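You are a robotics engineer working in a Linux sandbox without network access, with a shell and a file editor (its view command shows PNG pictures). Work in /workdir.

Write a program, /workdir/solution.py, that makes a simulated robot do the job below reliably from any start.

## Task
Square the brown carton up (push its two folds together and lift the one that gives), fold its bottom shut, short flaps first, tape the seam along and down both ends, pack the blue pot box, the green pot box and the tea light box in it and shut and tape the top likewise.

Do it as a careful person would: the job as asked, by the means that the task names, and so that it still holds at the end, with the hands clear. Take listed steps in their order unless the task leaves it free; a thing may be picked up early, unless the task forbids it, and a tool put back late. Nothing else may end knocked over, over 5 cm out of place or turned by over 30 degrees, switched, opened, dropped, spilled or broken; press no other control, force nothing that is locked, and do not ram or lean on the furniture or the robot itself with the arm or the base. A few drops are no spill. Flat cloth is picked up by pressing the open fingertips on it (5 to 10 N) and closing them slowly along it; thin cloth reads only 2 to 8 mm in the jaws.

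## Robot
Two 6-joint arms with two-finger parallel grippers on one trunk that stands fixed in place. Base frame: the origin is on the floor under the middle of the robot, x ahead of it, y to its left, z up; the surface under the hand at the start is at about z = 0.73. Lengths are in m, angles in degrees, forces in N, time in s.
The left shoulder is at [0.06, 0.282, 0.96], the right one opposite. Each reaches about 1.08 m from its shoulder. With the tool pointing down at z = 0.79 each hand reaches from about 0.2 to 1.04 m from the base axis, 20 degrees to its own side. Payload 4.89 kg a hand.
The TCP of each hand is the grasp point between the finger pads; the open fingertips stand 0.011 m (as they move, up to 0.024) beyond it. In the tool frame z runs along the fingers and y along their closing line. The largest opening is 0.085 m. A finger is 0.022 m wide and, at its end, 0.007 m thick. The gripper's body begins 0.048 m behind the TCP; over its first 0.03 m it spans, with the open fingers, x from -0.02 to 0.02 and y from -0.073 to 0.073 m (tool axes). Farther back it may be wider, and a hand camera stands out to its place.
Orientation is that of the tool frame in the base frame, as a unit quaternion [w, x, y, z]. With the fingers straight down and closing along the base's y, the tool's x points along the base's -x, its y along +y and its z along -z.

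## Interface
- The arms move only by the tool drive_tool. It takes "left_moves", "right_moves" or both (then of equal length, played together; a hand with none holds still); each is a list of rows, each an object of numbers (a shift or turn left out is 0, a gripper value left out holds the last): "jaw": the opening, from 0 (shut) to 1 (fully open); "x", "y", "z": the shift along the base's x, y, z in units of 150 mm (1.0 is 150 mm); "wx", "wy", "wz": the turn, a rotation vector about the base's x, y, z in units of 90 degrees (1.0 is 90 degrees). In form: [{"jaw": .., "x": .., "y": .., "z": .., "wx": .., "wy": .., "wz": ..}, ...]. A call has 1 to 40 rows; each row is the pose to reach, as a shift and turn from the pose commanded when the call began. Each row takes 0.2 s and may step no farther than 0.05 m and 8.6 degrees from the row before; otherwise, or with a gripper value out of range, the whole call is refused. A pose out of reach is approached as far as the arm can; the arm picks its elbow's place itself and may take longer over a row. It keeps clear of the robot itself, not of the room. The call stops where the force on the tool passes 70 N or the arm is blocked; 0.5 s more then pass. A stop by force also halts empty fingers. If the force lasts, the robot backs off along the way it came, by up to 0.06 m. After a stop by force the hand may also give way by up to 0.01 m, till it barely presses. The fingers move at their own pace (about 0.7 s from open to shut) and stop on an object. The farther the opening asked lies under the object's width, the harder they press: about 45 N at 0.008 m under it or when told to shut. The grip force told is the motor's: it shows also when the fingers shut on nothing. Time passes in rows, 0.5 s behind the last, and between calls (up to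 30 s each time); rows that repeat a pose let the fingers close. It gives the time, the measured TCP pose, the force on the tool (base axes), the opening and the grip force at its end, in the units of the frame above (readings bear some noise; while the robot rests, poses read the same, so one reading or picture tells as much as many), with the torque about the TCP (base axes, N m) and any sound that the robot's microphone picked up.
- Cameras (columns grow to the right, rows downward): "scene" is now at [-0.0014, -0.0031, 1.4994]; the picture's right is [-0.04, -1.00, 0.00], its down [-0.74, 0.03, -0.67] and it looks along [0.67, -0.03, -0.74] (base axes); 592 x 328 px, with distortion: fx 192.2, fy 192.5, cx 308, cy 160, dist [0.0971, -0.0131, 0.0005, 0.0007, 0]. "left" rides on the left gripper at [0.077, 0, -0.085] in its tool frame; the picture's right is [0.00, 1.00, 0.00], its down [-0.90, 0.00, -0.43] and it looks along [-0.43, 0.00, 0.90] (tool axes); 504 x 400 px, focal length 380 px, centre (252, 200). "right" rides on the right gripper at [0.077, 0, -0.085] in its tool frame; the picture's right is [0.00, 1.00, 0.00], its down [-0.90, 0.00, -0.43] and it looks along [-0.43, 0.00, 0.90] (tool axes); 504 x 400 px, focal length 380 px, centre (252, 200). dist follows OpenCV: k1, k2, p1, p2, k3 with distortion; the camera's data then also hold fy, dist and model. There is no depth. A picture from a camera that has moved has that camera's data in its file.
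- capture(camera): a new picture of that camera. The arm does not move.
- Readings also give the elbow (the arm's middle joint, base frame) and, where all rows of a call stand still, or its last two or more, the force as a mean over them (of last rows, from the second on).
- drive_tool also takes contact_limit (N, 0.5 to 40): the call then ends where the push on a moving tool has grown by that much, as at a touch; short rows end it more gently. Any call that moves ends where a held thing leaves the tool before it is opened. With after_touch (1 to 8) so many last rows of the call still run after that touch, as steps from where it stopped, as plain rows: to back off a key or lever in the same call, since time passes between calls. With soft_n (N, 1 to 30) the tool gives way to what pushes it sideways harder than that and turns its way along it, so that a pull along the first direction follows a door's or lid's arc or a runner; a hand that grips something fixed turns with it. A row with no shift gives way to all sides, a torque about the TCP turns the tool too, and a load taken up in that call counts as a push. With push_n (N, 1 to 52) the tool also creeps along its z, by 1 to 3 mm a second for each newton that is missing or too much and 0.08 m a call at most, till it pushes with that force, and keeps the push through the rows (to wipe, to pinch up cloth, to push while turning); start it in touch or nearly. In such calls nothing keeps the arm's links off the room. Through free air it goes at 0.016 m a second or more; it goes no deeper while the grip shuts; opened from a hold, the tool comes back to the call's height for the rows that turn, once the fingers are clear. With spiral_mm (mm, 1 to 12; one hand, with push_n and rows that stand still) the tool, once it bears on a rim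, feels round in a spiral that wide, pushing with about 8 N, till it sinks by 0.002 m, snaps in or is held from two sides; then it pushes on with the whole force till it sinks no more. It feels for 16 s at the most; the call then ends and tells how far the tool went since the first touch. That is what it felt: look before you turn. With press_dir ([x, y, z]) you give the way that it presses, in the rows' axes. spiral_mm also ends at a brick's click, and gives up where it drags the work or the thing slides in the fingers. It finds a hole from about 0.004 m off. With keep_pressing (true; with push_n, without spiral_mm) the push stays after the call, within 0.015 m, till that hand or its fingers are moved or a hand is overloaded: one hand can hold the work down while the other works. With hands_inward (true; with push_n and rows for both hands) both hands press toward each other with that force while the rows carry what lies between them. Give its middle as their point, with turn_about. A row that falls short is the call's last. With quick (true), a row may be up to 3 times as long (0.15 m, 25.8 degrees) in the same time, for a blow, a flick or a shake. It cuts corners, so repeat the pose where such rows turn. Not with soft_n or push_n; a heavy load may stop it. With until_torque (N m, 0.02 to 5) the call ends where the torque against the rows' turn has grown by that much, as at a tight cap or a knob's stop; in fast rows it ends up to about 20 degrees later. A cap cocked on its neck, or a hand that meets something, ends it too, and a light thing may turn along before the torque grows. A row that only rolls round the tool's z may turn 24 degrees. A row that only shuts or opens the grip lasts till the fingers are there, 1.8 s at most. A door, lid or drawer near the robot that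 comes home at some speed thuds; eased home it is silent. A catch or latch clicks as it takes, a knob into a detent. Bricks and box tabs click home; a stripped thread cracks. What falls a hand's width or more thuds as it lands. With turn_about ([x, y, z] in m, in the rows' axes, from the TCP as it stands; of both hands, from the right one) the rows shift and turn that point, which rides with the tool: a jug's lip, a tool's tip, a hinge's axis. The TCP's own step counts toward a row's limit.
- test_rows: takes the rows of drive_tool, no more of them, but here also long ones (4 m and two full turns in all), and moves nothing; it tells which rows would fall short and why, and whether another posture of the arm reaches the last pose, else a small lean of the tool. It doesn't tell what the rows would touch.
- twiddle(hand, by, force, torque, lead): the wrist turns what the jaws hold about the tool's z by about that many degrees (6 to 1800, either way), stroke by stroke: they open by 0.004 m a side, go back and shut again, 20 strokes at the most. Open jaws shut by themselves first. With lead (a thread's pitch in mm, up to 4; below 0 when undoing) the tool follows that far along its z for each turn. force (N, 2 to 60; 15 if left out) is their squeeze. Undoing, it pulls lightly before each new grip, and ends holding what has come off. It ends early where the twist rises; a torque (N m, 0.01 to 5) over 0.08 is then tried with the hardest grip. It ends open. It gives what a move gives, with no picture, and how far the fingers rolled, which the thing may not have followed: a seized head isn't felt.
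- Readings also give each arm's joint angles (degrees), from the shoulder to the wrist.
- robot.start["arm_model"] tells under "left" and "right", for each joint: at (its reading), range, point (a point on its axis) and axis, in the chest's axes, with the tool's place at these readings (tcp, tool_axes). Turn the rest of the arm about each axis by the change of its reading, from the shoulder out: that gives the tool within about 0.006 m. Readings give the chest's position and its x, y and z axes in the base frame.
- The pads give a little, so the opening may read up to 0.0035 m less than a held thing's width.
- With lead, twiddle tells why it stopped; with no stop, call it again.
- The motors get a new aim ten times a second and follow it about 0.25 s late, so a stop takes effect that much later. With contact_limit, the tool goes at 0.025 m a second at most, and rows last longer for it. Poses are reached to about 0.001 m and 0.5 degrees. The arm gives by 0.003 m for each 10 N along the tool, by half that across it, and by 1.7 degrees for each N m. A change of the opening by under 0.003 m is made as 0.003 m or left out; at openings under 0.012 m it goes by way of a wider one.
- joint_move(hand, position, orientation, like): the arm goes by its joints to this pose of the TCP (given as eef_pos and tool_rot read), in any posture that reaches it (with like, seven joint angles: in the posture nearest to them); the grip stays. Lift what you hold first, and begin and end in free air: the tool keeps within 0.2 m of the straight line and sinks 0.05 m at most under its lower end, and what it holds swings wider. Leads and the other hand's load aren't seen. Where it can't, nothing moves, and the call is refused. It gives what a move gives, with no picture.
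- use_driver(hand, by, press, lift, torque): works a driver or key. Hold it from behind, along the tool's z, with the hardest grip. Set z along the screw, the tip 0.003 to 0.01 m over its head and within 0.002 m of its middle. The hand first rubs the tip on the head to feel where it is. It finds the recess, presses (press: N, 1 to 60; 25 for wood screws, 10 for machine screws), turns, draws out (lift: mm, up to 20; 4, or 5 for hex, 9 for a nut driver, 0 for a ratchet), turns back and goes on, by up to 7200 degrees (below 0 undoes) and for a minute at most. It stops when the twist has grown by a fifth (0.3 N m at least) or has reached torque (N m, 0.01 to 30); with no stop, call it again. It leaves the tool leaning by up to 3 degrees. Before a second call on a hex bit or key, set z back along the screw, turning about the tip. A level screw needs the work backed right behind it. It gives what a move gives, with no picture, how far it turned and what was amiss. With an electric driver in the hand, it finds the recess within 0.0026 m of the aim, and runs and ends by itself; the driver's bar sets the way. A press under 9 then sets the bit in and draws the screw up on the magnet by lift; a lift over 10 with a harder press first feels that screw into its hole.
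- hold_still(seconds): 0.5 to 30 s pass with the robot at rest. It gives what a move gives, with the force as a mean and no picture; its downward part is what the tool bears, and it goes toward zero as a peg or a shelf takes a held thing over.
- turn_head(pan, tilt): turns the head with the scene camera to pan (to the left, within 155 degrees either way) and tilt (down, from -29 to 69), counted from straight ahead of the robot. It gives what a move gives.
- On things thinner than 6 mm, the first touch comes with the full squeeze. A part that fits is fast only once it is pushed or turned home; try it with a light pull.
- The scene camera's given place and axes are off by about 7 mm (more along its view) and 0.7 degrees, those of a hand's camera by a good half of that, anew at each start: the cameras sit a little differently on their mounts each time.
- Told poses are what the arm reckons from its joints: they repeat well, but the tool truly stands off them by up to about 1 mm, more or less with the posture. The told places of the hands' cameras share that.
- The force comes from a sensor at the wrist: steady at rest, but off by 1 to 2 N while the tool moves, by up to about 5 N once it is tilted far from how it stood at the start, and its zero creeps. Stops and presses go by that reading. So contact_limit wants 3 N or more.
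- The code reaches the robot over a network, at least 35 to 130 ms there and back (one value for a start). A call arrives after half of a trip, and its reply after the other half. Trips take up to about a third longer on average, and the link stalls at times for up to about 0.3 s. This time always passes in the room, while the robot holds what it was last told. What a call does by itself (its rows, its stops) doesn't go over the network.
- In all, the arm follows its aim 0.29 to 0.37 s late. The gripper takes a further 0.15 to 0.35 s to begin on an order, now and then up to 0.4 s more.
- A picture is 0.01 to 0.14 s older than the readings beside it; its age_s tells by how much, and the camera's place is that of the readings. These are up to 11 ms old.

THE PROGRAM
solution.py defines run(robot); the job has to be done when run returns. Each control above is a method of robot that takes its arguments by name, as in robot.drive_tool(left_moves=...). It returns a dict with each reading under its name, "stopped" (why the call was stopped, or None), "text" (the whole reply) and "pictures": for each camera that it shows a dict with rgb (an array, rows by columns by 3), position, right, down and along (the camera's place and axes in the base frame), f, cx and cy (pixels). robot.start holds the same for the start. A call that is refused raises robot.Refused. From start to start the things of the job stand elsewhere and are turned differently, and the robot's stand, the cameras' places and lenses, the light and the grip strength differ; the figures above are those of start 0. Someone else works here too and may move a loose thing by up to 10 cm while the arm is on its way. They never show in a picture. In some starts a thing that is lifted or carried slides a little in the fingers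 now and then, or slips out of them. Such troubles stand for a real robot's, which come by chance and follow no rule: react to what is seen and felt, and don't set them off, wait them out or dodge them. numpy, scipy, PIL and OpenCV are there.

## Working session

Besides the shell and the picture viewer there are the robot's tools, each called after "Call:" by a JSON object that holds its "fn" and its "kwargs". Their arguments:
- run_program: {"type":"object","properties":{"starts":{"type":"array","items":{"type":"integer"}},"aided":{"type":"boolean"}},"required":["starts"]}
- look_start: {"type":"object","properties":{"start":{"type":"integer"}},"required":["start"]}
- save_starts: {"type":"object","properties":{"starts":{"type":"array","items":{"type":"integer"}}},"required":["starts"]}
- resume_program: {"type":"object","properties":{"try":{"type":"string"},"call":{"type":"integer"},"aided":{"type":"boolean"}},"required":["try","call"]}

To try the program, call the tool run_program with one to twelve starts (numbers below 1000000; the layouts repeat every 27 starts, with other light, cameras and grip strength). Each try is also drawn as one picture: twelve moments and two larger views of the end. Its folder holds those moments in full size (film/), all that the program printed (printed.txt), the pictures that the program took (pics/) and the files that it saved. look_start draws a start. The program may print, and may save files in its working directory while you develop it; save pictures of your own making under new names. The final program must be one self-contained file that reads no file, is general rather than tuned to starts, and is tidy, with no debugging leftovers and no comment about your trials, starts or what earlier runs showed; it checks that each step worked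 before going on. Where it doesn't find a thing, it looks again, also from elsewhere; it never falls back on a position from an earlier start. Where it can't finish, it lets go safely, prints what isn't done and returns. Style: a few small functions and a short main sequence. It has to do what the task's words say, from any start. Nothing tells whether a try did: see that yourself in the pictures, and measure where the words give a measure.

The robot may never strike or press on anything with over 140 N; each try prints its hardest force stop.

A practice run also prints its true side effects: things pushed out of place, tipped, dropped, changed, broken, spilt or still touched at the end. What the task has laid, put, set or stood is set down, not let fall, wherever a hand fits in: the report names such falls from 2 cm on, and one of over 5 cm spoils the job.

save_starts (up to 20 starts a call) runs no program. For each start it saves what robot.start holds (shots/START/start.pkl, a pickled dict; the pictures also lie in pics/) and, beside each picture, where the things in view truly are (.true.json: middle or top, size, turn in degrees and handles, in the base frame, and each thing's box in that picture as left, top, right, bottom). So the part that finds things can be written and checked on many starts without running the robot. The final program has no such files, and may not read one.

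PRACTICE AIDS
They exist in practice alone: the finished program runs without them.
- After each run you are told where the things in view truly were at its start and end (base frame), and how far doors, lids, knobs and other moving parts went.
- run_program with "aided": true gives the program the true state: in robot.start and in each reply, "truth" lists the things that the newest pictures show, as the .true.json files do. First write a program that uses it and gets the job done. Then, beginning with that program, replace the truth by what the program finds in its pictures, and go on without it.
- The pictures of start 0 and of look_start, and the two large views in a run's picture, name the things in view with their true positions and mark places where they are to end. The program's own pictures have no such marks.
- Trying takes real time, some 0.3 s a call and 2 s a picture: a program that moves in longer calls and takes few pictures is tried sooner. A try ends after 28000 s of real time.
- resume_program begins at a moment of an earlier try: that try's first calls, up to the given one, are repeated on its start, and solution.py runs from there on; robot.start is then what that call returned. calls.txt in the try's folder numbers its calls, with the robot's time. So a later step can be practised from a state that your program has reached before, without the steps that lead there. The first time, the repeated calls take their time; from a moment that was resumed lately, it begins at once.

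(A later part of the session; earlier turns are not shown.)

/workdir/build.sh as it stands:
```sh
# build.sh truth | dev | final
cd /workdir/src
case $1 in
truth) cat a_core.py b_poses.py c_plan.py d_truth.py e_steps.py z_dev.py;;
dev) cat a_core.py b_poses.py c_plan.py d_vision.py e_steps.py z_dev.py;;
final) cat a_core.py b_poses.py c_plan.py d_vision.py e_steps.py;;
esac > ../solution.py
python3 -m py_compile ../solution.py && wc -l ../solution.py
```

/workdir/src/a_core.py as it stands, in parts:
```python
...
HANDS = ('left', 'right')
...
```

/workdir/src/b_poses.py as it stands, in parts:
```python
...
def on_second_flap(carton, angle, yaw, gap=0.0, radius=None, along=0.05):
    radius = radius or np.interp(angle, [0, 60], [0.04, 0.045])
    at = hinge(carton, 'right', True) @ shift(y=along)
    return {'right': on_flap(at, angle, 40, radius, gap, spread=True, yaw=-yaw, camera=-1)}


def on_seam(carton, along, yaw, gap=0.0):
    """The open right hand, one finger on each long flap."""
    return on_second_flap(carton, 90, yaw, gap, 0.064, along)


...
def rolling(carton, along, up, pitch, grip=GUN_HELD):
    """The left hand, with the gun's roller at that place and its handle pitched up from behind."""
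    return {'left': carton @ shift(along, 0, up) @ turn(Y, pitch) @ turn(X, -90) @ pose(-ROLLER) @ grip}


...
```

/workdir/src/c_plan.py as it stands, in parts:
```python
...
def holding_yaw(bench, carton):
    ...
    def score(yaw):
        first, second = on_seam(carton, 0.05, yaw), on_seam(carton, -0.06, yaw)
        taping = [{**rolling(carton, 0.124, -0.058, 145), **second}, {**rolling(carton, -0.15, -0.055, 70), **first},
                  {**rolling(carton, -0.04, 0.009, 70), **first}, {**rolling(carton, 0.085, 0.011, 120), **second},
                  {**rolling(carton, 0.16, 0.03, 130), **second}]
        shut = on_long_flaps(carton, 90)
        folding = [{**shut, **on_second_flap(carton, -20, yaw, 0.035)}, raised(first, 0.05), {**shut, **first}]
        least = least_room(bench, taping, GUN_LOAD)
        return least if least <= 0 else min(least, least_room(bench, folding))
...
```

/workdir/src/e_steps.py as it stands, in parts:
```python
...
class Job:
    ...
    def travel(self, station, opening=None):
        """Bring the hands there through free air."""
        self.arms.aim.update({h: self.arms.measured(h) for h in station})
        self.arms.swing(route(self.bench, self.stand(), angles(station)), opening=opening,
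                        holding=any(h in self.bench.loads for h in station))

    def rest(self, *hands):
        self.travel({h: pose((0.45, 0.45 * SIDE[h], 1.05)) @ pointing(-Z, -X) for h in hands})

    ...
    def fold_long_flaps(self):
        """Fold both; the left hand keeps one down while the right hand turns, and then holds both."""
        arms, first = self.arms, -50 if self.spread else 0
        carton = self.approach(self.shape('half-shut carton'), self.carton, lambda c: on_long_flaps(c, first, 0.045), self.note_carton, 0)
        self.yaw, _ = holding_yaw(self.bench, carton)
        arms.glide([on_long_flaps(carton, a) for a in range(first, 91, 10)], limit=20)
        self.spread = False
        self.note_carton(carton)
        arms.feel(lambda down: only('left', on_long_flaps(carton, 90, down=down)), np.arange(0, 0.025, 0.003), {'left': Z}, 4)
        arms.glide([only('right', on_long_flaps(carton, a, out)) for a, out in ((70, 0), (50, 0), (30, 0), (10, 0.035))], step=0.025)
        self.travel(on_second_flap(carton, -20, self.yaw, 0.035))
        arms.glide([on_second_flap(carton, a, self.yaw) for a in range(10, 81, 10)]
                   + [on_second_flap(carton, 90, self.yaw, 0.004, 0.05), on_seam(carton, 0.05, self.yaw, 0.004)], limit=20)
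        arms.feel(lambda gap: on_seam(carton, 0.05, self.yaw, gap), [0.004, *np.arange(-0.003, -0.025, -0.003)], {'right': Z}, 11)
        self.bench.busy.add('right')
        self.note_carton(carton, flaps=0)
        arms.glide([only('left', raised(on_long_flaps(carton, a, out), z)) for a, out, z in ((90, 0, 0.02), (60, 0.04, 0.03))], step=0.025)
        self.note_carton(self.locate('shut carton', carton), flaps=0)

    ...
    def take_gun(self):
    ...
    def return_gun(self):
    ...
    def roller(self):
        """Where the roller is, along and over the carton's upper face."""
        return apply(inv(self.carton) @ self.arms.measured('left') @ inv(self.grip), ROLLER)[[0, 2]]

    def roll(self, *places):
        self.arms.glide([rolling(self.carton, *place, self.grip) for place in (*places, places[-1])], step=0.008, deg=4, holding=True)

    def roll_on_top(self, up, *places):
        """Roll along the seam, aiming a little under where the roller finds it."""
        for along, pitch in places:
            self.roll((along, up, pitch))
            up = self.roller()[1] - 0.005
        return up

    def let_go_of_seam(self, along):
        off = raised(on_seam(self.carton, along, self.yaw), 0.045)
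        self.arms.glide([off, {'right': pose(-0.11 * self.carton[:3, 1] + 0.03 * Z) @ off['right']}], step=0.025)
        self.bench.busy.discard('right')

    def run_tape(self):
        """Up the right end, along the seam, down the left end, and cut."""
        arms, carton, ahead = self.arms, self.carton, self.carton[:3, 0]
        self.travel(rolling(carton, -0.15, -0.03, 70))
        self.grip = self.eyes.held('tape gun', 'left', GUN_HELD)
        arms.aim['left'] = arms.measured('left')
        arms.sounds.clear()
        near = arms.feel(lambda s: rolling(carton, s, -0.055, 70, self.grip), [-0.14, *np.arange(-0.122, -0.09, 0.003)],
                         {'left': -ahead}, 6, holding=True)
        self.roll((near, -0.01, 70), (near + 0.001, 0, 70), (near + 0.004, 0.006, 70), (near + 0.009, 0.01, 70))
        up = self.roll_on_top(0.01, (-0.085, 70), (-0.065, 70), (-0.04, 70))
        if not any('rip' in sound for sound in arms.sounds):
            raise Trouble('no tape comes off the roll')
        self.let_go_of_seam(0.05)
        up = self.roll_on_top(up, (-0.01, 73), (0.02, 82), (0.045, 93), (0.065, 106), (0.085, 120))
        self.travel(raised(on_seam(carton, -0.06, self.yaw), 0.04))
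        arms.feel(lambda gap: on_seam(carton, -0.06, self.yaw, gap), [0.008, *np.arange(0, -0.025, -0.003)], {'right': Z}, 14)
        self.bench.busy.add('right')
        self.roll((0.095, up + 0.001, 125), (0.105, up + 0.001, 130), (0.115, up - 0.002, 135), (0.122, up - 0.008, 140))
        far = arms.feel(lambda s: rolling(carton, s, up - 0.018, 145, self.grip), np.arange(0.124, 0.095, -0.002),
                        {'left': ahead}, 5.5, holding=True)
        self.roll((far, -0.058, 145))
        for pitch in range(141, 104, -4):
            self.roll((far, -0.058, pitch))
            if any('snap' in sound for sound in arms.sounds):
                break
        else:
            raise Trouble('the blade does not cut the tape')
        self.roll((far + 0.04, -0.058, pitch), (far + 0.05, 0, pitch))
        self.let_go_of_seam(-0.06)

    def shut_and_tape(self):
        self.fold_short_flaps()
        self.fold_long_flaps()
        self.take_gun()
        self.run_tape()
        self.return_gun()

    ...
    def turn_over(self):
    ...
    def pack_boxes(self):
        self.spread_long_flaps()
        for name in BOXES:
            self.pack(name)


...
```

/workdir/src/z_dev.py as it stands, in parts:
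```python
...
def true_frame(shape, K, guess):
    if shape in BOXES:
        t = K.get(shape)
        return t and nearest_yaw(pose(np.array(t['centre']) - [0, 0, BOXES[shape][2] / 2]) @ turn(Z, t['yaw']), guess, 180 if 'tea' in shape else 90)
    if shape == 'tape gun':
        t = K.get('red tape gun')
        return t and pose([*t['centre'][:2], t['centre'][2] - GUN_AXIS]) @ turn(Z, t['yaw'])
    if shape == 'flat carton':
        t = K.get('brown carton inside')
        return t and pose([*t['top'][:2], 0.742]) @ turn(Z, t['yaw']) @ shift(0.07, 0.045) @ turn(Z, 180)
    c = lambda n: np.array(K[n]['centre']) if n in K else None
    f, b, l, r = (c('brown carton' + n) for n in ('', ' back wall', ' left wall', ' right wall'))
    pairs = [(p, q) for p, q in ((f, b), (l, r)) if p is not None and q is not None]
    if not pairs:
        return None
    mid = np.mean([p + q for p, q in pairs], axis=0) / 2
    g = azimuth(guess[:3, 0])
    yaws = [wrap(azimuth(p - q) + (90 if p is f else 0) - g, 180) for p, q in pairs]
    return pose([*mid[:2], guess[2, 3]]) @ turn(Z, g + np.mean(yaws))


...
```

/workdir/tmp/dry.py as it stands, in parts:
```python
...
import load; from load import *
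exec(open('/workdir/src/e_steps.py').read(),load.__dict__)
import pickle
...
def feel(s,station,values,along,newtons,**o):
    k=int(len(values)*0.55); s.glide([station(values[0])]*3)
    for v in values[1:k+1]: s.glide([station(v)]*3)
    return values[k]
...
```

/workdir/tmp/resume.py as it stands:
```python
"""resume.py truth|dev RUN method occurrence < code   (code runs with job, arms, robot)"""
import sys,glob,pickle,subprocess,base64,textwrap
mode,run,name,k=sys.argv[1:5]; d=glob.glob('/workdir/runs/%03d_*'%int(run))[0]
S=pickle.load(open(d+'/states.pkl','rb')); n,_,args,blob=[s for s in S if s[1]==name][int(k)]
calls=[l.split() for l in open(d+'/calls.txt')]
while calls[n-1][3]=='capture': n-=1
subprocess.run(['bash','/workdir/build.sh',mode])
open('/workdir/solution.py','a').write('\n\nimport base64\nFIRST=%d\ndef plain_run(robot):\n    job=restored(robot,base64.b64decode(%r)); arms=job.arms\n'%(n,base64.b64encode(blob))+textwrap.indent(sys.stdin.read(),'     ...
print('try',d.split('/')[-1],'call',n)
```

```bash
cd /workdir; python3 - <<'EOF'
s=open('src/e_steps.py').read()
s=s.replace("self.travel(on_second_flap(carton, -20, self.yaw, 0.035))","self.travel(on_second_flap(carton, -20, self.yaw, 0.035), 0.085)")
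s=s.replace("up = self.roller()[1] - 0.005","up = self.roller()[1] - np.interp(pitch, [70, 120], [0.0055, 0.0035])")
s=s.replace("""        self.roll((near, -0.01, 70), (near + 0.001, 0, 70), (near + 0.004, 0.006, 70), (near + 0.009, 0.01, 70))
        up = self.roll_on_top(0.01, (-0.085, 70), (-0.065, 70), (-0.04, 70))
""","""        self.roll((near, 0.019, 70))
        up = arms.feel(lambda up: rolling(carton, near + 0.008, up, 70, self.grip), np.arange(0.019, -0.004, -0.002),
                       {'left': Z}, 6, holding=True)
        up = self.roll_on_top(up, (-0.07, 70), (-0.04, 70))
""")
s=s.replace("-0.06, self.yaw","-0.045, self.yaw").replace("let_go_of_seam(-0.06)","let_go_of_seam(-0.045)")
open('src/e_steps.py','w').write(s)
s=open('src/c_plan.py').read()
s=s.replace("on_seam(carton, -0.06, yaw)","on_seam(carton, -0.045, yaw)")
open('src/c_plan.py','w').write(s)
s=open('src/z_dev.py').read()
s=s.replace("g + np.mean(yaws))","g + yaws[-1])")
open('src/z_dev.py','w').write(s)
EOF
python3 tmp/resume.py truth 36 fold_long_flaps 0 <<'EOF'
job.fold_long_flaps(); job.take_gun(); job.run_tape(); job.return_gun(); job.turn_over(); job.pack_boxes(); job.shut_and_tape(); job.rest(*HANDS)
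EOF
```

```text
1118 ../solution.py
try 036_start4 call 65
```

```bash
cd /workdir && ls src tmp runs && wc -l src/*
```

```text
runs:
003_start4
004_start4
005_start4
006_start4
007_start4
008_start4
009_start4
010_start4
011_start4
012_start4
013_start4
014_start4
015_start4
016_start4
017_start4
018_start4
019_start4
020_start4
021_start4
022_start4
023_start4
024_start4
025_start4
026_start4
027_start4
028_start4
029_start4
030_start4
031_start4
032_start4
033_start4
034_start4
035_start4
036_start4

src:
a_core.py
b_poses.py
c_plan.py
d_truth.py
e_steps.py
z_dev.py

tmp:
dry.py
dryall.sh
load.py
log.sh
m.png
m2.png
mont.py
o1.txt
o2.txt
plot.py
pm.py
rect.py
resume.py
s1.py
s25.py
scan.py
scan2.py
scan3.py
scan4.py
t1.py
t2.py
t3.py
t4.py
t5.py
t6.py
t7.py
t8.py
  227 src/a_core.py
  130 src/b_poses.py
  261 src/c_plan.py
   63 src/d_truth.py
  316 src/e_steps.py
  121 src/z_dev.py
 1118 total
```

```bash
cd /workdir && cat src/a_core.py
```

```text
import itertools
import re

import cv2
import numpy as np
from scipy.spatial.transform import Rotation

X, Y, Z = np.eye(3)
HANDS = ('left', 'right')
SIDE = {'left': 1, 'right': -1}
JOINT_RANGE = np.array([[-170, 170], [-95, 112], [2, 164], [-66, 273], [-170, 170], [-175, 175]])
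inv = np.linalg.inv
norm = np.linalg.norm


class Trouble(Exception):
    """A step did not work."""


class Slipped(Trouble):
    """The hand lost what it held."""


# ---------------------------------------------------------------- geometry

def unit(v):
    return np.asarray(v, float) / norm(v)


def cross(a, b):
    return np.array([a[1] * b[2] - a[2] * b[1], a[2] * b[0] - a[0] * b[2], a[0] * b[1] - a[1] * b[0]])


def heading(deg):
    return np.array([np.cos(np.radians(deg)), np.sin(np.radians(deg)), 0.0])


def azimuth(v):
    return np.degrees(np.arctan2(v[1], v[0]))


def wrap(deg, period=360):
    return (deg + period / 2) % period - period / 2


def sind(deg):
    return np.sin(np.radians(deg))


def cosd(deg):
    return np.cos(np.radians(deg))


def pose(p=(0, 0, 0), R=np.eye(3)):
    T = np.eye(4)
    T[:3, :3], T[:3, 3] = R, p
    return T


def shift(x=0.0, y=0.0, z=0.0):
    return pose((x, y, z))


def turn(axis, deg):
    return pose(R=cv2.Rodrigues(unit(axis) * np.radians(deg))[0])


def pointing(z, x):
    """Orientation with its z along z and its x as near to x as can be."""
    z = unit(z)
    x = unit(x - z * (z @ x))
    return pose(R=np.array([x, cross(z, x), z]).T)


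def apply(T, p):
    return np.asarray(p, float) @ T[:3, :3].T + T[:3, 3]


def rotvec(A, B):
    """The turn from A to B about base axes, in degrees."""
    return np.degrees(Rotation.from_matrix(B[:3, :3] @ A[:3, :3].T).as_rotvec())


def between(A, B, t):
    R = Rotation.from_rotvec(np.radians(rotvec(A, B)) * t).as_matrix() @ A[:3, :3]
    return pose(A[:3, 3] * (1 - t) + B[:3, 3] * t, R)


def apart(A, B):
    return norm(A[:3, 3] - B[:3, 3])


# ---------------------------------------------------------------- arm model

def shoulder(hand):
    return np.array([0.06, 0.42 * SIDE[hand], 0.96])


def arm_points(hand, q):
    """Tool pose, the arm's joints from shoulder to wrist, and the elbow's axis at joint angles q."""
    s = SIDE[hand]
    out, side = heading(-s * q[0]), s * heading(90 - s * q[0])
    elbow = shoulder(hand) + 0.425 * (sind(q[1]) * out + cosd(q[1]) * Z)
    wrist1 = elbow + 0.392 * (sind(q[1] + q[2]) * out + cosd(q[1] + q[2]) * Z)
    pitch = q[1] + q[2] - q[3]
    axis = cosd(pitch) * out - sind(pitch) * Z
    wrist2 = wrist1 - 0.1333 * side
    wrist3 = wrist2 + 0.1 * axis
    z = -sind(q[4]) * (sind(pitch) * out + cosd(pitch) * Z) - cosd(q[4]) * side
    T = pose(wrist3 + 0.242 * z) @ pointing(z, -axis) @ turn(Z, -s * q[5])
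    return T, (shoulder(hand), elbow, wrist1, wrist2, wrist3), side


def joints(hand, T):
    """Joint angles for a tool pose in the arm's usual posture; out of reach, the elbow comes out straight."""
    s, z = SIDE[hand], T[:3, 2]
    d = T[:3, 3] - 0.242 * z - shoulder(hand)
    pan = azimuth(d) + s * np.degrees(np.arcsin(min(1, 0.1333 / norm(d[:2]))))
    out, left = heading(pan), heading(pan + 90)
    axis = unit(cross(z, left))
    far, high = (d - 0.1 * axis) @ out, (d - 0.1 * axis)[2]
    c = np.clip((far ** 2 + high ** 2 - 0.425 ** 2 - 0.392 ** 2) / (2 * 0.425 * 0.392), -1, 1)
    elbow = np.degrees(np.arccos(c))
    lift = np.degrees(np.arctan2(far, high) - np.arctan2(0.392 * sind(elbow), 0.425 + 0.392 * c))
    pitch = np.degrees(np.arctan2(-axis[2], axis @ out))
    swing = np.degrees(np.arctan2(z @ cross(left, axis), -s * z @ left))
    roll = -s * np.degrees(np.arctan2(T[:3, 0] @ cross(axis, z), -T[:3, 0] @ axis))
    return np.array([-s * pan, lift, elbow, wrap(lift + elbow - pitch - 103) + 103, swing, roll])


def angles(poses):
    return {h: joints(h, T) for h, T in poses.items()}


# ---------------------------------------------------------------- moving

class Arms:
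    """Both arms. A dict of hand: tool pose (4 x 4, base frame) is one station; a path is a list of stations."""

    def __init__(self, robot):
        self.robot, self.last = robot, robot.start
        self.aim = {h: self.measured(h) for h in HANDS}
        self.sounds = []

    def measured(self, hand):
        w, x, y, z = self.last[hand + '_tool_rot']
        return pose(self.last[hand + '_eef_pos'], Rotation.from_quat([x, y, z, w]).as_matrix())

    def force(self, hand):
        return np.array(self.last[hand + '_force'])

    def width(self, hand):
        return self.last[hand + '_grip_width']

    def grip(self, hand):
        return self.last[hand + '_grip_force']

    def _row(self, hand, T, opening):
        step = np.r_[(T[:3, 3] - self.aim[hand][:3, 3]) / 0.15, rotvec(self.aim[hand], T) / 90]
        row = dict(zip(('x', 'y', 'z', 'wx', 'wy', 'wz'), map(float, step)))
        return row if opening is None else dict(row, jaw=float(min(1, opening / 0.085)))

    def _spaced(self, path, step, deg):
        """The path, from the present aim on, cut into rows that are short enough."""
        rows, at = [], self.aim
        for to in path:
            n = max(max(apart(at[h], T) / step, norm(rotvec(at[h], T)) / deg) for h, T in to.items())
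            n = max(1, int(np.ceil(n - 1e-6)))
            rows += [{h: between(at[h], T, (i + 1) / n) for h, T in to.items()} for i in range(n)]
            at = to
        return rows

    def slide(self, path, opening=None, step=0.015, deg=7.5, limit=None, holding=False):
        """Go through the stations on straight lines; tells why it stopped, if it did."""
        rows = self._spaced(path, step, deg)
        openings = opening if isinstance(opening, dict) else dict.fromkeys(HANDS, opening)
        options = {'contact_limit': limit} if limit else {}
        while rows:
            moves = {h + '_moves': [self._row(h, row[h], openings.get(h)) for row in rows[:40]] for h in rows[0]}
            self.last = self.robot.drive_tool(**moves, **options)
            self.sounds += [line for line in self.last['text'].splitlines() if 'heard' in line]
            stop = self.last['stopped']
            if not stop:
                self.aim.update(rows[:40][-1])
                rows = rows[40:]
                continue
            self.aim = {h: self.measured(h) for h in HANDS}
            at_row = re.search(r'row (\d+)', stop)
            if 'left the tool' not in stop or not at_row:
                return stop
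            if holding:
                raise Slipped('it slipped out of the fingers')
            rows = self._spaced(rows[int(at_row.group(1)) - 1:], 0.049, 8.5)
        return None

    def glide(self, path, *args, **options):
        stop = self.slide(path, *args, **options)
        if stop:
            raise Trouble(stop)

    def swing(self, stations, **options):
        """Go by the joints from the first set of joint angles through the others."""
        path, ts = [], np.linspace(0, 1, 41)
        for a, b in zip(stations, stations[1:]):
            def at(t):
                return {h: arm_points(h, a[h] + (b[h] - a[h]) * t)[0] for h in b}
            fine = [at(t) for t in ts]
            rows = np.cumsum([0] + [max(max(apart(p[h], q[h]) / 0.035, norm(rotvec(p[h], q[h])) / 8) for h in b) + 1e-6
                                    for p, q in zip(fine, fine[1:])])
            path += [at(t) for t in np.interp(np.linspace(0, rows[-1], int(rows[-1]) + 2)[1:], rows, ts)]
        self.glide(path, step=0.049, deg=8.5, **options)

    def wait(self, hands, rows=2, opening=None, **options):
        self.glide([{h: self.aim[h] for h in hands}] * rows, opening, **options)

    def feel(self, station, values, along, newtons, **options):
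        """Step through station(value) until the hands are pushed back, each along its direction, that much harder.

        It gives the value for just that push."""
        self.glide([station(values[0])] * 3, **options)
        free, push = {h: self.force(h) for h in along}, 0.0
        for before, value in zip(values, values[1:]):
            self.glide([station(value)] * 3, **options)
            less, push = push, np.mean([(self.force(h) - free[h]) @ way for h, way in along.items()])
            if push > newtons:
                return np.interp(newtons, [less, push], [before, value])
        raise Trouble('nothing was felt where something should be')
```

```bash
cd /workdir && cat src/b_poses.py
```

```text
# ---------------------------------------------------------------- the things, and where the hands go on them
# A carton frame has its origin in the middle of the upper face, x along the seam towards the left hand's end, z up.

LENGTH, WIDTH, WALL, FLAP, CARD = 0.2, 0.14, 0.101, 0.07, 0.0035
UPRIGHT, UPENDED = 0.1072, 0.1755  # height of the upper face, with the lower flaps shut and open
FLOOR = 0.004                      # height of the floor inside, between the short flaps
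FOLD_STOP = 135                    # how far the folds of the flat carton open
BOXES = {'blue pot box': (0.054, 0.054, 0.042), 'green pot box': (0.054, 0.054, 0.042),
         'tea light box': (0.12, 0.042, 0.036)}
CAMERA = pose((0.077, 0, -0.085)) @ pointing((-0.43, 0, 0.9), X)
GUN_AXIS = 0.029                   # the gun's frame lies on the board, x from handle to roller
ROLLER = np.array([0.139, -0.049, GUN_AXIS])


def raised(poses, z):
    return {h: shift(z=z) @ T for h, T in poses.items()}


class Opening:
    """The hands on the two folds of the carton: gives is 1 if the left fold gives, -1 if the right one does."""

    def __init__(self, gives, tilt):
        self.gives, self.tilt = gives, tilt

    def lying(self, flat, angle, up=0.0):
        """Frame on the diagonal of the carton, which is opened by angle and rests on its lower crease."""
        lifted = np.interp(angle, [0, 15, 50, 180], [0, 0, 25, 90])
        return (flat @ shift(-0.03 * self.gives, 0, 0.0065 + up) @ turn(Y, self.gives * (lifted - angle / 2))
                @ shift(0.03 * self.gives * cosd(angle / 2), 0, 0.17 * sind(angle / 2)))

    def standing(self, spot, up=0.0):
        """Frame on the diagonal of the carton, which stands on its top flaps."""
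        return spot @ turn(Z, 48 * self.gives) @ shift(z=FLAP + WALL / 2 + up) @ turn(X, 90)

    def hands(self, diagonal, angle, squeeze=0.0):
        half = 0.17 * cosd(angle / 2) + CARD * sind(angle / 2) - squeeze
        high = 0.03 * self.gives * sind(angle / 2)
        deep, lean = np.interp(angle, [110, 128], [0, 0.008]), np.interp(angle, [20, 60], [0, 12])
        return {h: diagonal @ shift(s * half, 0, s * high - deep) @ turn(Y, s * lean) @ turn(X, -self.tilt)
                @ pointing(-Z, s * X) @ shift(x=0.011, z=-0.024) for h, s in SIDE.items()}


def hinge(carton, hand, long):
    """Frame on the hinge of that hand's flap, x outward."""
    if long:
        return carton @ turn(Z, 90 * SIDE[hand]) @ shift(WIDTH / 2, 0, -CARD)
    return carton @ turn(Z, 90 - 90 * SIDE[hand]) @ shift(LENGTH / 2, 0, -0.0077)


def on_flap(at, angle, lean, radius, gap=0.0, inner=False, spread=False, yaw=0, camera=1):
    """Fingertips on a flap that is folded inward by angle."""
    R = turn(Z, yaw) @ turn(Y, lean) @ pointing(-Z, camera * X)
    normal = np.array([cosd(angle), 0, sind(angle)]) * (-1 if inner else 1)
    off = (0 if inner else CARD) + gap + abs(normal @ R[:3, :2]) @ [0.011, 0.0495 if spread else 0.007]
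    tip = radius * np.array([-sind(angle), 0, cosd(angle)]) + normal * off
    return at @ pose(tip) @ R @ shift(z=-0.011 if spread else -0.024)


def on_short_flaps(carton, angle, gap=0.0):
    lean = np.interp(angle, [100, 150], [20, 0])
    return {h: on_flap(hinge(carton, h, False), angle, lean, 0.045, gap) for h in HANDS}


def in_long_flaps(carton, angle, gap=0.0):
    return {h: on_flap(hinge(carton, h, True), angle, 20, 0.042, gap, inner=True) for h in HANDS}


def on_long_flaps(carton, angle, out=0.0, down=0.0):
    """The hands push against each other, beside the middle, which leaves room for the right hand to hold the seam."""
    radius, lean = np.interp(angle, [-50, -25, 10], [0.05, 0.048, 0.044]), np.interp(angle, [10, 80], [20, 40])
    gap = max(0, 0.025 * sind(-angle - 20)) - down
    return {h: on_flap(hinge(carton @ shift(-0.03), h, True) @ shift(x=out), angle, lean, radius, gap) for h in HANDS}


def only(hand, station):
    return {hand: station[hand]}


def on_second_flap(carton, angle, yaw, gap=0.0, radius=None, along=0.05):
    radius = radius or np.interp(angle, [0, 60], [0.04, 0.045])
    at = hinge(carton, 'right', True) @ shift(y=along)
    return {'right': on_flap(at, angle, 40, radius, gap, spread=True, yaw=-yaw, camera=-1)}


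def on_seam(carton, along, yaw, gap=0.0):
    """The open right hand, one finger on each long flap."""
    return on_second_flap(carton, 90, yaw, gap, 0.064, along)


def on_ends(axis, tilt, squeeze=0.0):
    """Half-open fingertips on the two end walls."""
    return {h: axis @ turn(X, tilt) @ shift(x=s * (LENGTH / 2 + CARD - squeeze)) @ turn(Y, s * 25)
            @ pointing(-Z, s * X) @ shift(x=0.011, z=-0.02) for h, s in SIDE.items()}


def box_grip(name):
    """The tool in a box's frame: from above, across its width, the camera towards its x."""
    length, width, height = BOXES[name]
    return shift(-min(0.012, (length - width) / 2), 0, height + 0.004) @ pointing(-Z, X)


def box_turns(name):
    return [turn(Z, yaw) for yaw in range(0, 360, 90 if BOXES[name][0] == BOXES[name][1] else 180)]


def box_slots(carton, name):
    """Frames for a box in the carton. They are stacked across its middle, where the short flaps swing past."""
    floor = carton @ shift(z=FLOOR - UPRIGHT)
    if name == 'tea light box':
        return [floor @ shift(z=BOXES['blue pot box'][2]) @ turn(Z, yaw) for yaw in (90, -90)]
    side = 1 if name == 'blue pot box' else -1
    return [floor @ shift(y=-0.032 * side) @ turn(Z, 90 * side)]


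def gun_grip(lean, up):
    return shift(-0.065, -0.018, GUN_AXIS + up) @ pointing((sind(lean), 0, -cosd(lean)), np.array([cosd(lean), 0, sind(lean)]))


GUN_TAKEN, GUN_HELD = gun_grip(40, 0.003), gun_grip(46, 0.002)  # lifted, the gun sags until it lies on the palm


def rolling(carton, along, up, pitch, grip=GUN_HELD):
    """The left hand, with the gun's roller at that place and its handle pitched up from behind."""
    return {'left': carton @ shift(along, 0, up) @ turn(Y, pitch) @ turn(X, -90) @ pose(-ROLLER) @ grip}


def viewing(point, along, distance, up):
    return pose(point - unit(along) * distance) @ pointing(along, up) @ inv(CAMERA)
```

```bash
cd /workdir && cat src/c_plan.py
```

```text
# ---------------------------------------------------------------- room to move

GUN_BALLS = np.array([[-0.14, -0.018, 0, 0.018], [-0.1, -0.018, 0, 0.018], [0.032, 0.01, 0, 0.058],
                      [0.09, -0.03, 0, 0.032], [0.132, -0.043, 0, 0.028]])
GUN_LOAD = {'left': np.c_[apply(inv(GUN_HELD), GUN_BALLS[:, :3] + GUN_AXIS * Z), GUN_BALLS[:, 3]]}
BOARD, FLAT = (0.84, 0.33), (0.34, 0.241)
WORK_AREA, SPREAD = (0.3, 0.25), (0.21, 0.26)
ENOUGH = 0.025


class Bench:
    """Where the things are. Their frames lie on the board; the board's x points to the left hand's end."""

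    def __init__(self, board, leaflet):
        self.board, self.leaflet = board, leaflet
        self.gun, self.boxes, self.carton, self.carton_size = None, {}, None, None
        self.loads = {}    # hand: what it carries, as balls in its tool frame
        self.busy = set()  # hands that hold or carry something

    def put_carton(self, frame, size):
        self.carton, self.carton_size = frame.copy(), size
        self.carton[2, 3] = self.board[2, 3]

    def gun_parts(self):
        parts = [(-0.09, -0.018, (0.13, 0.024, 0.046)), (0.034, 0.01, (0.11, 0.11, 0.058)), (0.09, -0.035, (0.128, 0.056, 0.058))]
        return [] if self.gun is None else [(self.gun @ shift(x, y), size) for x, y, size in parts]

    def from_gun(self, areas):
        return min(gap_between(*part, *area) for part in self.gun_parts() for area in areas)

    def loose(self):
        """Frame and size of the gun's parts and the boxes, as far as they lie about."""
        return self.gun_parts() + [(T, BOXES[name]) for name, T in self.boxes.items()]

    def blocks(self, everything):
        """Things to keep clear of, each as the inverse of its frame and its half size."""
        things = [(self.board @ shift(z=-1.005), (3, 3, 1)), (self.leaflet @ turn(X, 26.8) @ shift(0, -0.03, -0.15), (0.42, 0.09, 0.3))]
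        if everything:
            things += self.loose() + ([] if self.carton is None else [(self.carton, self.carton_size)])
        return [(inv(T @ shift(z=size[2] / 2)), np.array(size) / 2) for T, size in things]


def arm_balls(hand, q, load, fingers):
    """The arm as balls (x, y, z, radius)."""
    T, (base, elbow, wrist1, wrist2, wrist3), side = arm_points(hand, q)
    rods = [(base - 0.138 * side, elbow - 0.138 * side, 0.06), (elbow - 0.16 * side, elbow, 0.06), (elbow, wrist1, 0.045),
            (wrist1 + 0.02 * side, wrist2, 0.042), (1.25 * wrist2 - 0.25 * wrist3, wrist3, 0.042)]
    tool = [((0, 0, -0.267), (0, 0, -0.11), 0.042), ((0, -0.045, -0.066), (0, 0.045, -0.066), 0.02),
            ((0, 0, -0.09), (0.07, 0, -0.09), 0.027)]
    if fingers:
        tool += [((0, s * 0.05, -0.04), (0, s * 0.038, 0.008), 0.013) for s in (-1, 1)]
    ends = np.array([(*a, r, *b, r) for a, b, r in rods] + [(*apply(T, a), r, *apply(T, b), r) for a, b, r in tool])
    t = np.linspace(0, 1, 6)[:, None, None]
    balls = (ends[:, :4] * (1 - t) + ends[:, 4:] * t).reshape(-1, 4)
    return balls if load is None else np.vstack([balls, np.c_[apply(T, load[:, :3]), load[:, 3]]])


def margins(qs, blocks, loads, fingers=False, resting=()):
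    """Distances of the arms to the ends of their reach, to the blocks and to each other."""
    found, arms = [], list(resting)
    for hand, q in qs.items():
        balls = arm_balls(hand, q, loads.get(hand), fingers)
        arms.append(balls)
        found += [0.817 * (1 - cosd(q[2] / 2)) - 0.004, 0.006 * (q[:, None] - JOINT_RANGE).dot([[1, 0], [0, -1]]).min(),
                  0.004 * (82 - abs(abs(q[4]) - 90))]
        found += [(norm(np.maximum(abs(apply(T, balls[:, :3])) - half, 0), axis=1) - balls[:, 3]).min() for T, half in blocks]
    for a, b in itertools.combinations(arms, 2):
        found.append((norm(a[:, None, :3] - b[:, :3], axis=2) - a[:, None, 3] - b[:, 3]).min())
    return np.array(found)


def least_room(bench, stations, loads={}, needed=0.0):
    """The room at the tightest of the stations; it gives up as soon as that is under what is needed."""
    blocks, least = bench.blocks(False), ENOUGH
    for station in stations:
        least = min(least, *margins(angles(station), blocks, loads))
        if least <= needed:
            break
    return least


def route(bench, start, goal):
    """Joint angles to go through, with detours where the direct way comes too near to something."""
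    blocks, chance = bench.blocks(True), np.random.default_rng(0)
    resting = [arm_balls(h, q, bench.loads.get(h), True) for h, q in start.items() if h not in goal]
    first, last = (np.array([qs[h] for h in goal]) for qs in (start, goal))

    def room_at(q):
        return margins(dict(zip(goal, q)), blocks, bench.loads, True, resting)

    def clear(a, b):
        ts = np.linspace(0, 1, int(abs(a - b).max() / 2.5) + 3)[1:]
        return all((room_at(a + (b - a) * t) > needed).all() for t in chance.permutation(ts))

    def shortened(way):
        skip = next((i for i in range(len(way) - 1, 1, -1) if clear(way[0], way[i])), 1)
        return way if len(way) < 3 else way[:1] + shortened(way[skip:])

    most, trees = np.minimum(room_at(first), room_at(last)) - 0.003, ([[first]], [[last]])
    for attempt in range(4000):
        needed = np.minimum(most, ENOUGH - attempt * 4e-6)
        q = first + (last - first) * chance.random() + chance.normal(0, min(30, attempt / 4), first.shape)
        grown, other = trees[attempt % 2], trees[1 - attempt % 2]
        way = min(grown, key=lambda way: norm(way[-1] - q))
        q = way[-1] + (q - way[-1]) * min(1, 15 / (abs(q - way[-1]).max() + 1e-9))
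        if clear(way[-1], q):
            grown.append(way + [q])
            rest = min(other, key=lambda way: norm(way[-1] - q))
            if clear(q, rest[-1]):
                way = way + [q] + rest[::-1]
                return [dict(zip(goal, q)) for q in shortened(way[::-1] if attempt % 2 else way)]
    raise Trouble('there is no free way for the arm')


def gap_between(A, size_a, B, size_b):
    """Distance of two rectangles on the board; below 0 where they overlap."""
    axes = np.vstack([A[:2, :2].T, B[:2, :2].T])
    reach = abs(axes @ A[:2, :2]) @ np.array(size_a[:2]) / 2 + abs(axes @ B[:2, :2]) @ np.array(size_b[:2]) / 2
    return (abs(axes @ (A[:2, 3] - B[:2, 3])) - reach).max()


def overhang(bench, T, size):
    on_board = inv(bench.board) @ T
    return max(0, *(abs(on_board[:2, 3]) + abs(on_board[:2, :2]) @ np.array(size[:2]) / 2 - np.array(BOARD) / 2))


# ---------------------------------------------------------------- choosing places and postures

def best(options, score):
    """The option with the highest score, and that score; of equals, the first."""
    scores = [score(option) for option in options]
    return options[int(np.argmax(scores))], max(scores)


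def holding_yaw(bench, carton):
    """How the right hand is best turned while it holds the flaps for the tape."""
    def score(yaw):
        first, second = on_seam(carton, 0.05, yaw), on_seam(carton, -0.045, yaw)
        taping = [{**rolling(carton, 0.124, -0.058, 145), **second}, {**rolling(carton, -0.15, -0.055, 70), **first},
                  {**rolling(carton, -0.04, 0.009, 70), **first}, {**rolling(carton, 0.085, 0.011, 120), **second},
                  {**rolling(carton, 0.16, 0.03, 130), **second}]
        shut = on_long_flaps(carton, 90)
        folding = [{**shut, **on_second_flap(carton, -20, yaw, 0.035)}, raised(first, 0.05), {**shut, **first}]
        least = least_room(bench, taping, GUN_LOAD)
        return least if least <= 0 else min(least, least_room(bench, folding))
    return best([20, 35, 50], score)


def tipping_tilt(bench, spot):
    """The hands' tilt from which the carton is best tipped by a quarter turn."""
    def score(tilt):
        return least_room(bench, (on_ends(spot @ shift(z=z), tilt + more, squeeze)
                                  for more in (0, 90, 10, 20, 30, 45) for z, squeeze in ((0.0735, -0.04), (0.125, 0))))
    return best([-45, -55, -35, -65], score)


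def spot_room(bench, spot, opening, needed):
    """The room for the whole job with the carton standing there."""
    low, high = spot @ shift(z=UPRIGHT), spot @ shift(z=UPENDED)
    stations = [in_long_flaps(low, -100), on_long_flaps(low, -50, 0.05), raised(in_long_flaps(low, 0, 0.016), 0.05),
                opening.hands(opening.standing(spot, 0.14), FOLD_STOP), opening.hands(opening.standing(spot), 50, -0.01)]
    for carton in (high, low):
        stations += [on_long_flaps(carton, 0, 0.045), on_long_flaps(carton, 90), on_short_flaps(carton, 120), on_short_flaps(carton, 150),
                     raised(on_short_flaps(carton, 0, 0.025), 0.05)]
    least = least_room(bench, stations, needed=needed)
    for choose, frame in ((holding_yaw, high), (holding_yaw, low), (tipping_tilt, spot)):
        if least > needed:
            least = min(least, choose(bench, frame)[1])
    return least


def opening_area(flat):
    """The flat carton, and the room for the leaning hands at its folds."""
    return [(flat, FLAT), (flat @ shift(y=0.04), (FLAT[0] + 0.11, 0.13))]


def hand_gap(name, box, carton):
    """Distance of the hand and its camera from the spread carton while it takes a box."""
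    hand = box @ box_grip(name)
    return min(gap_between(hand, (0.05, 0.145), carton, SPREAD), gap_between(hand @ shift(0.03), (0.15, 0.085), carton, SPREAD))


def box_gap(name, box, areas, spot):
    """How far a box keeps out of the areas, and of the way of the work at that spot."""
    gaps = [gap_between(box, BOXES[name], *area) for area in [*areas, (spot, WORK_AREA)]]
    return min(*gaps, max(hand_gap(name, box @ turned, spot) for turned in box_turns(name)) - 0.005)


def in_the_way(bench, areas, spot):
    return [name for name, box in bench.boxes.items() if box_gap(name, box, areas, spot) < 0]


def choose_spot(bench, opening):
    """Where on the board to work: with room for the arms, and with few boxes to set aside."""
    def cost(spot):
        return 0.002 * len(in_the_way(bench, [], spot)) + 0.2 * overhang(bench, spot, (LENGTH + 0.02, WIDTH + 0.02))
    spots = [bench.board @ shift(x, y) @ turn(Z, yaw) for yaw in (0, -8, 8, -16, -30, -38, -45, -52)
             for y in (0.04, 0.02, 0.06, 0, 0.08, -0.03, -0.06) for x in np.arange(0.06, -0.33, -0.025)]
    chosen, top = None, 0.0
    for price, spot in sorted(zip(map(cost, spots), spots), key=lambda pair: pair[0]):
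        if top + price < ENOUGH - 0.001 and bench.from_gun([(spot, WORK_AREA)]) > 0.01:
            score = spot_room(bench, spot, opening, top + price) - price
            if score > top:
                chosen, top = spot, score
    if chosen is None:
        raise Trouble('no place on the board is within reach of both hands')
    return chosen


def choose_opening(bench, flat, gives):
    """The nearest place at which the flat carton can be opened, and how."""
    def score(option):
        place, opening = option
        stations = [opening.hands(opening.lying(place, angle, up), angle, squeeze)
                    for angle, up, squeeze in ((0, 0, -0.015), (0, 0.07, -0.015), (FOLD_STOP, 0.06, 0))]
        cost = 0.1 * apart(place, flat) + 0.01 * (apart(place, flat) > 0) + 0.0003 * (30 - opening.tilt)
        return min(least_room(bench, stations), ENOUGH + bench.from_gun(opening_area(place)[1:])) - cost
    steps = (0, -0.03, 0.03, -0.06, 0.06, -0.1, 0.1)
    return best([(pose(bench.board[:3, :3] @ [x, y, 0]) @ flat, Opening(gives, tilt))
                 for x in steps for y in steps for tilt in (30, 20)], score)[0]


def choose_grip(bench, name, places):
    """Hand, frame of the box to take it by, and place to bring it to, with most room for fingers and arm."""
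    grip, here = box_grip(name), bench.boxes[name]

    def score(option):
        hand, box, place = option
        beside = [gap_between(box @ grip, (0.022, BOXES[name][1] + 0.036), *thing) for thing in bench.loose() if thing[0] is not here]
        least = least_room(bench, [{hand: shift(z=z) @ T @ grip} for T, z in ((box, 0), (box, 0.1), (place, 0), (place, 0.18))])
        if bench.carton_size[2] > UPRIGHT:
            least = min(least, 0.005 + hand_gap(name, box, bench.carton))
        return min([least] + [0.012 + gap for gap in beside]) - 0.001 * norm(shoulder(hand) - box[:3, 3])
    return best([(hand, here @ turned, place) for hand in HANDS for turned in box_turns(name) for place in places], score)[0]


def choose_view(bench, hands, point, distance, skip=0, among=HANDS):
    """A pose from which a hand's camera looks down on the point, near to how the arm stands."""
    def cost(station):
        (hand, q), = angles(station).items()
        return abs(q - hands[hand]).max() / 100 + 2 * (1 + (station[hand] @ CAMERA)[2, 2]) - 200 * min(
            ENOUGH, *margins({hand: q}, blocks, {}, True, [arms[h] for h in hands if h != hand]))
    blocks, arms = bench.blocks(True), {h: arm_balls(h, q, bench.loads.get(h), True) for h, q in hands.items()}
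    views = [{hand: viewing(point, slant * heading(a) - Z, distance, heading(b))} for hand in among if hand not in bench.busy
             for slant, a in [(0, 0)] + [(0.4, a) for a in range(0, 360, 60)] for b in range(0, 360, 45)]
    return sorted(views, key=cost)[skip]


def free_places(bench, name, areas, spot):
    """Places on the board or on the table behind it where a box is in nobody's way, the best first."""
    size, here = BOXES[name], bench.boxes[name]
    others = areas + [(T, s) for T, s in bench.loose() if T is not here] + [(bench.leaflet, (0.46, 0.17))]
    places = [bench.board @ shift(x, y) @ turn(Z, yaw) for x in np.arange(-0.39, 0.4, 0.02)
              for y in np.linspace(-0.135, 0.135, 13) for yaw in (0, 90)]
    places = [T for T in places if overhang(bench, T, size) < 0.001]
    places += [bench.board @ shift(x, -0.205, -0.012) for x in np.arange(-0.35, 0.36, 0.02)]
    places = [T for T in places if norm(T[:2, 3]) < 0.88]
    gaps = [min(0.035, box_gap(name, T, others, spot)) for T in places]
    return [T for T, gap in sorted(zip(places, gaps), key=lambda pair: apart(pair[0], here) - 20 * pair[1]) if gap > 0.008]
```

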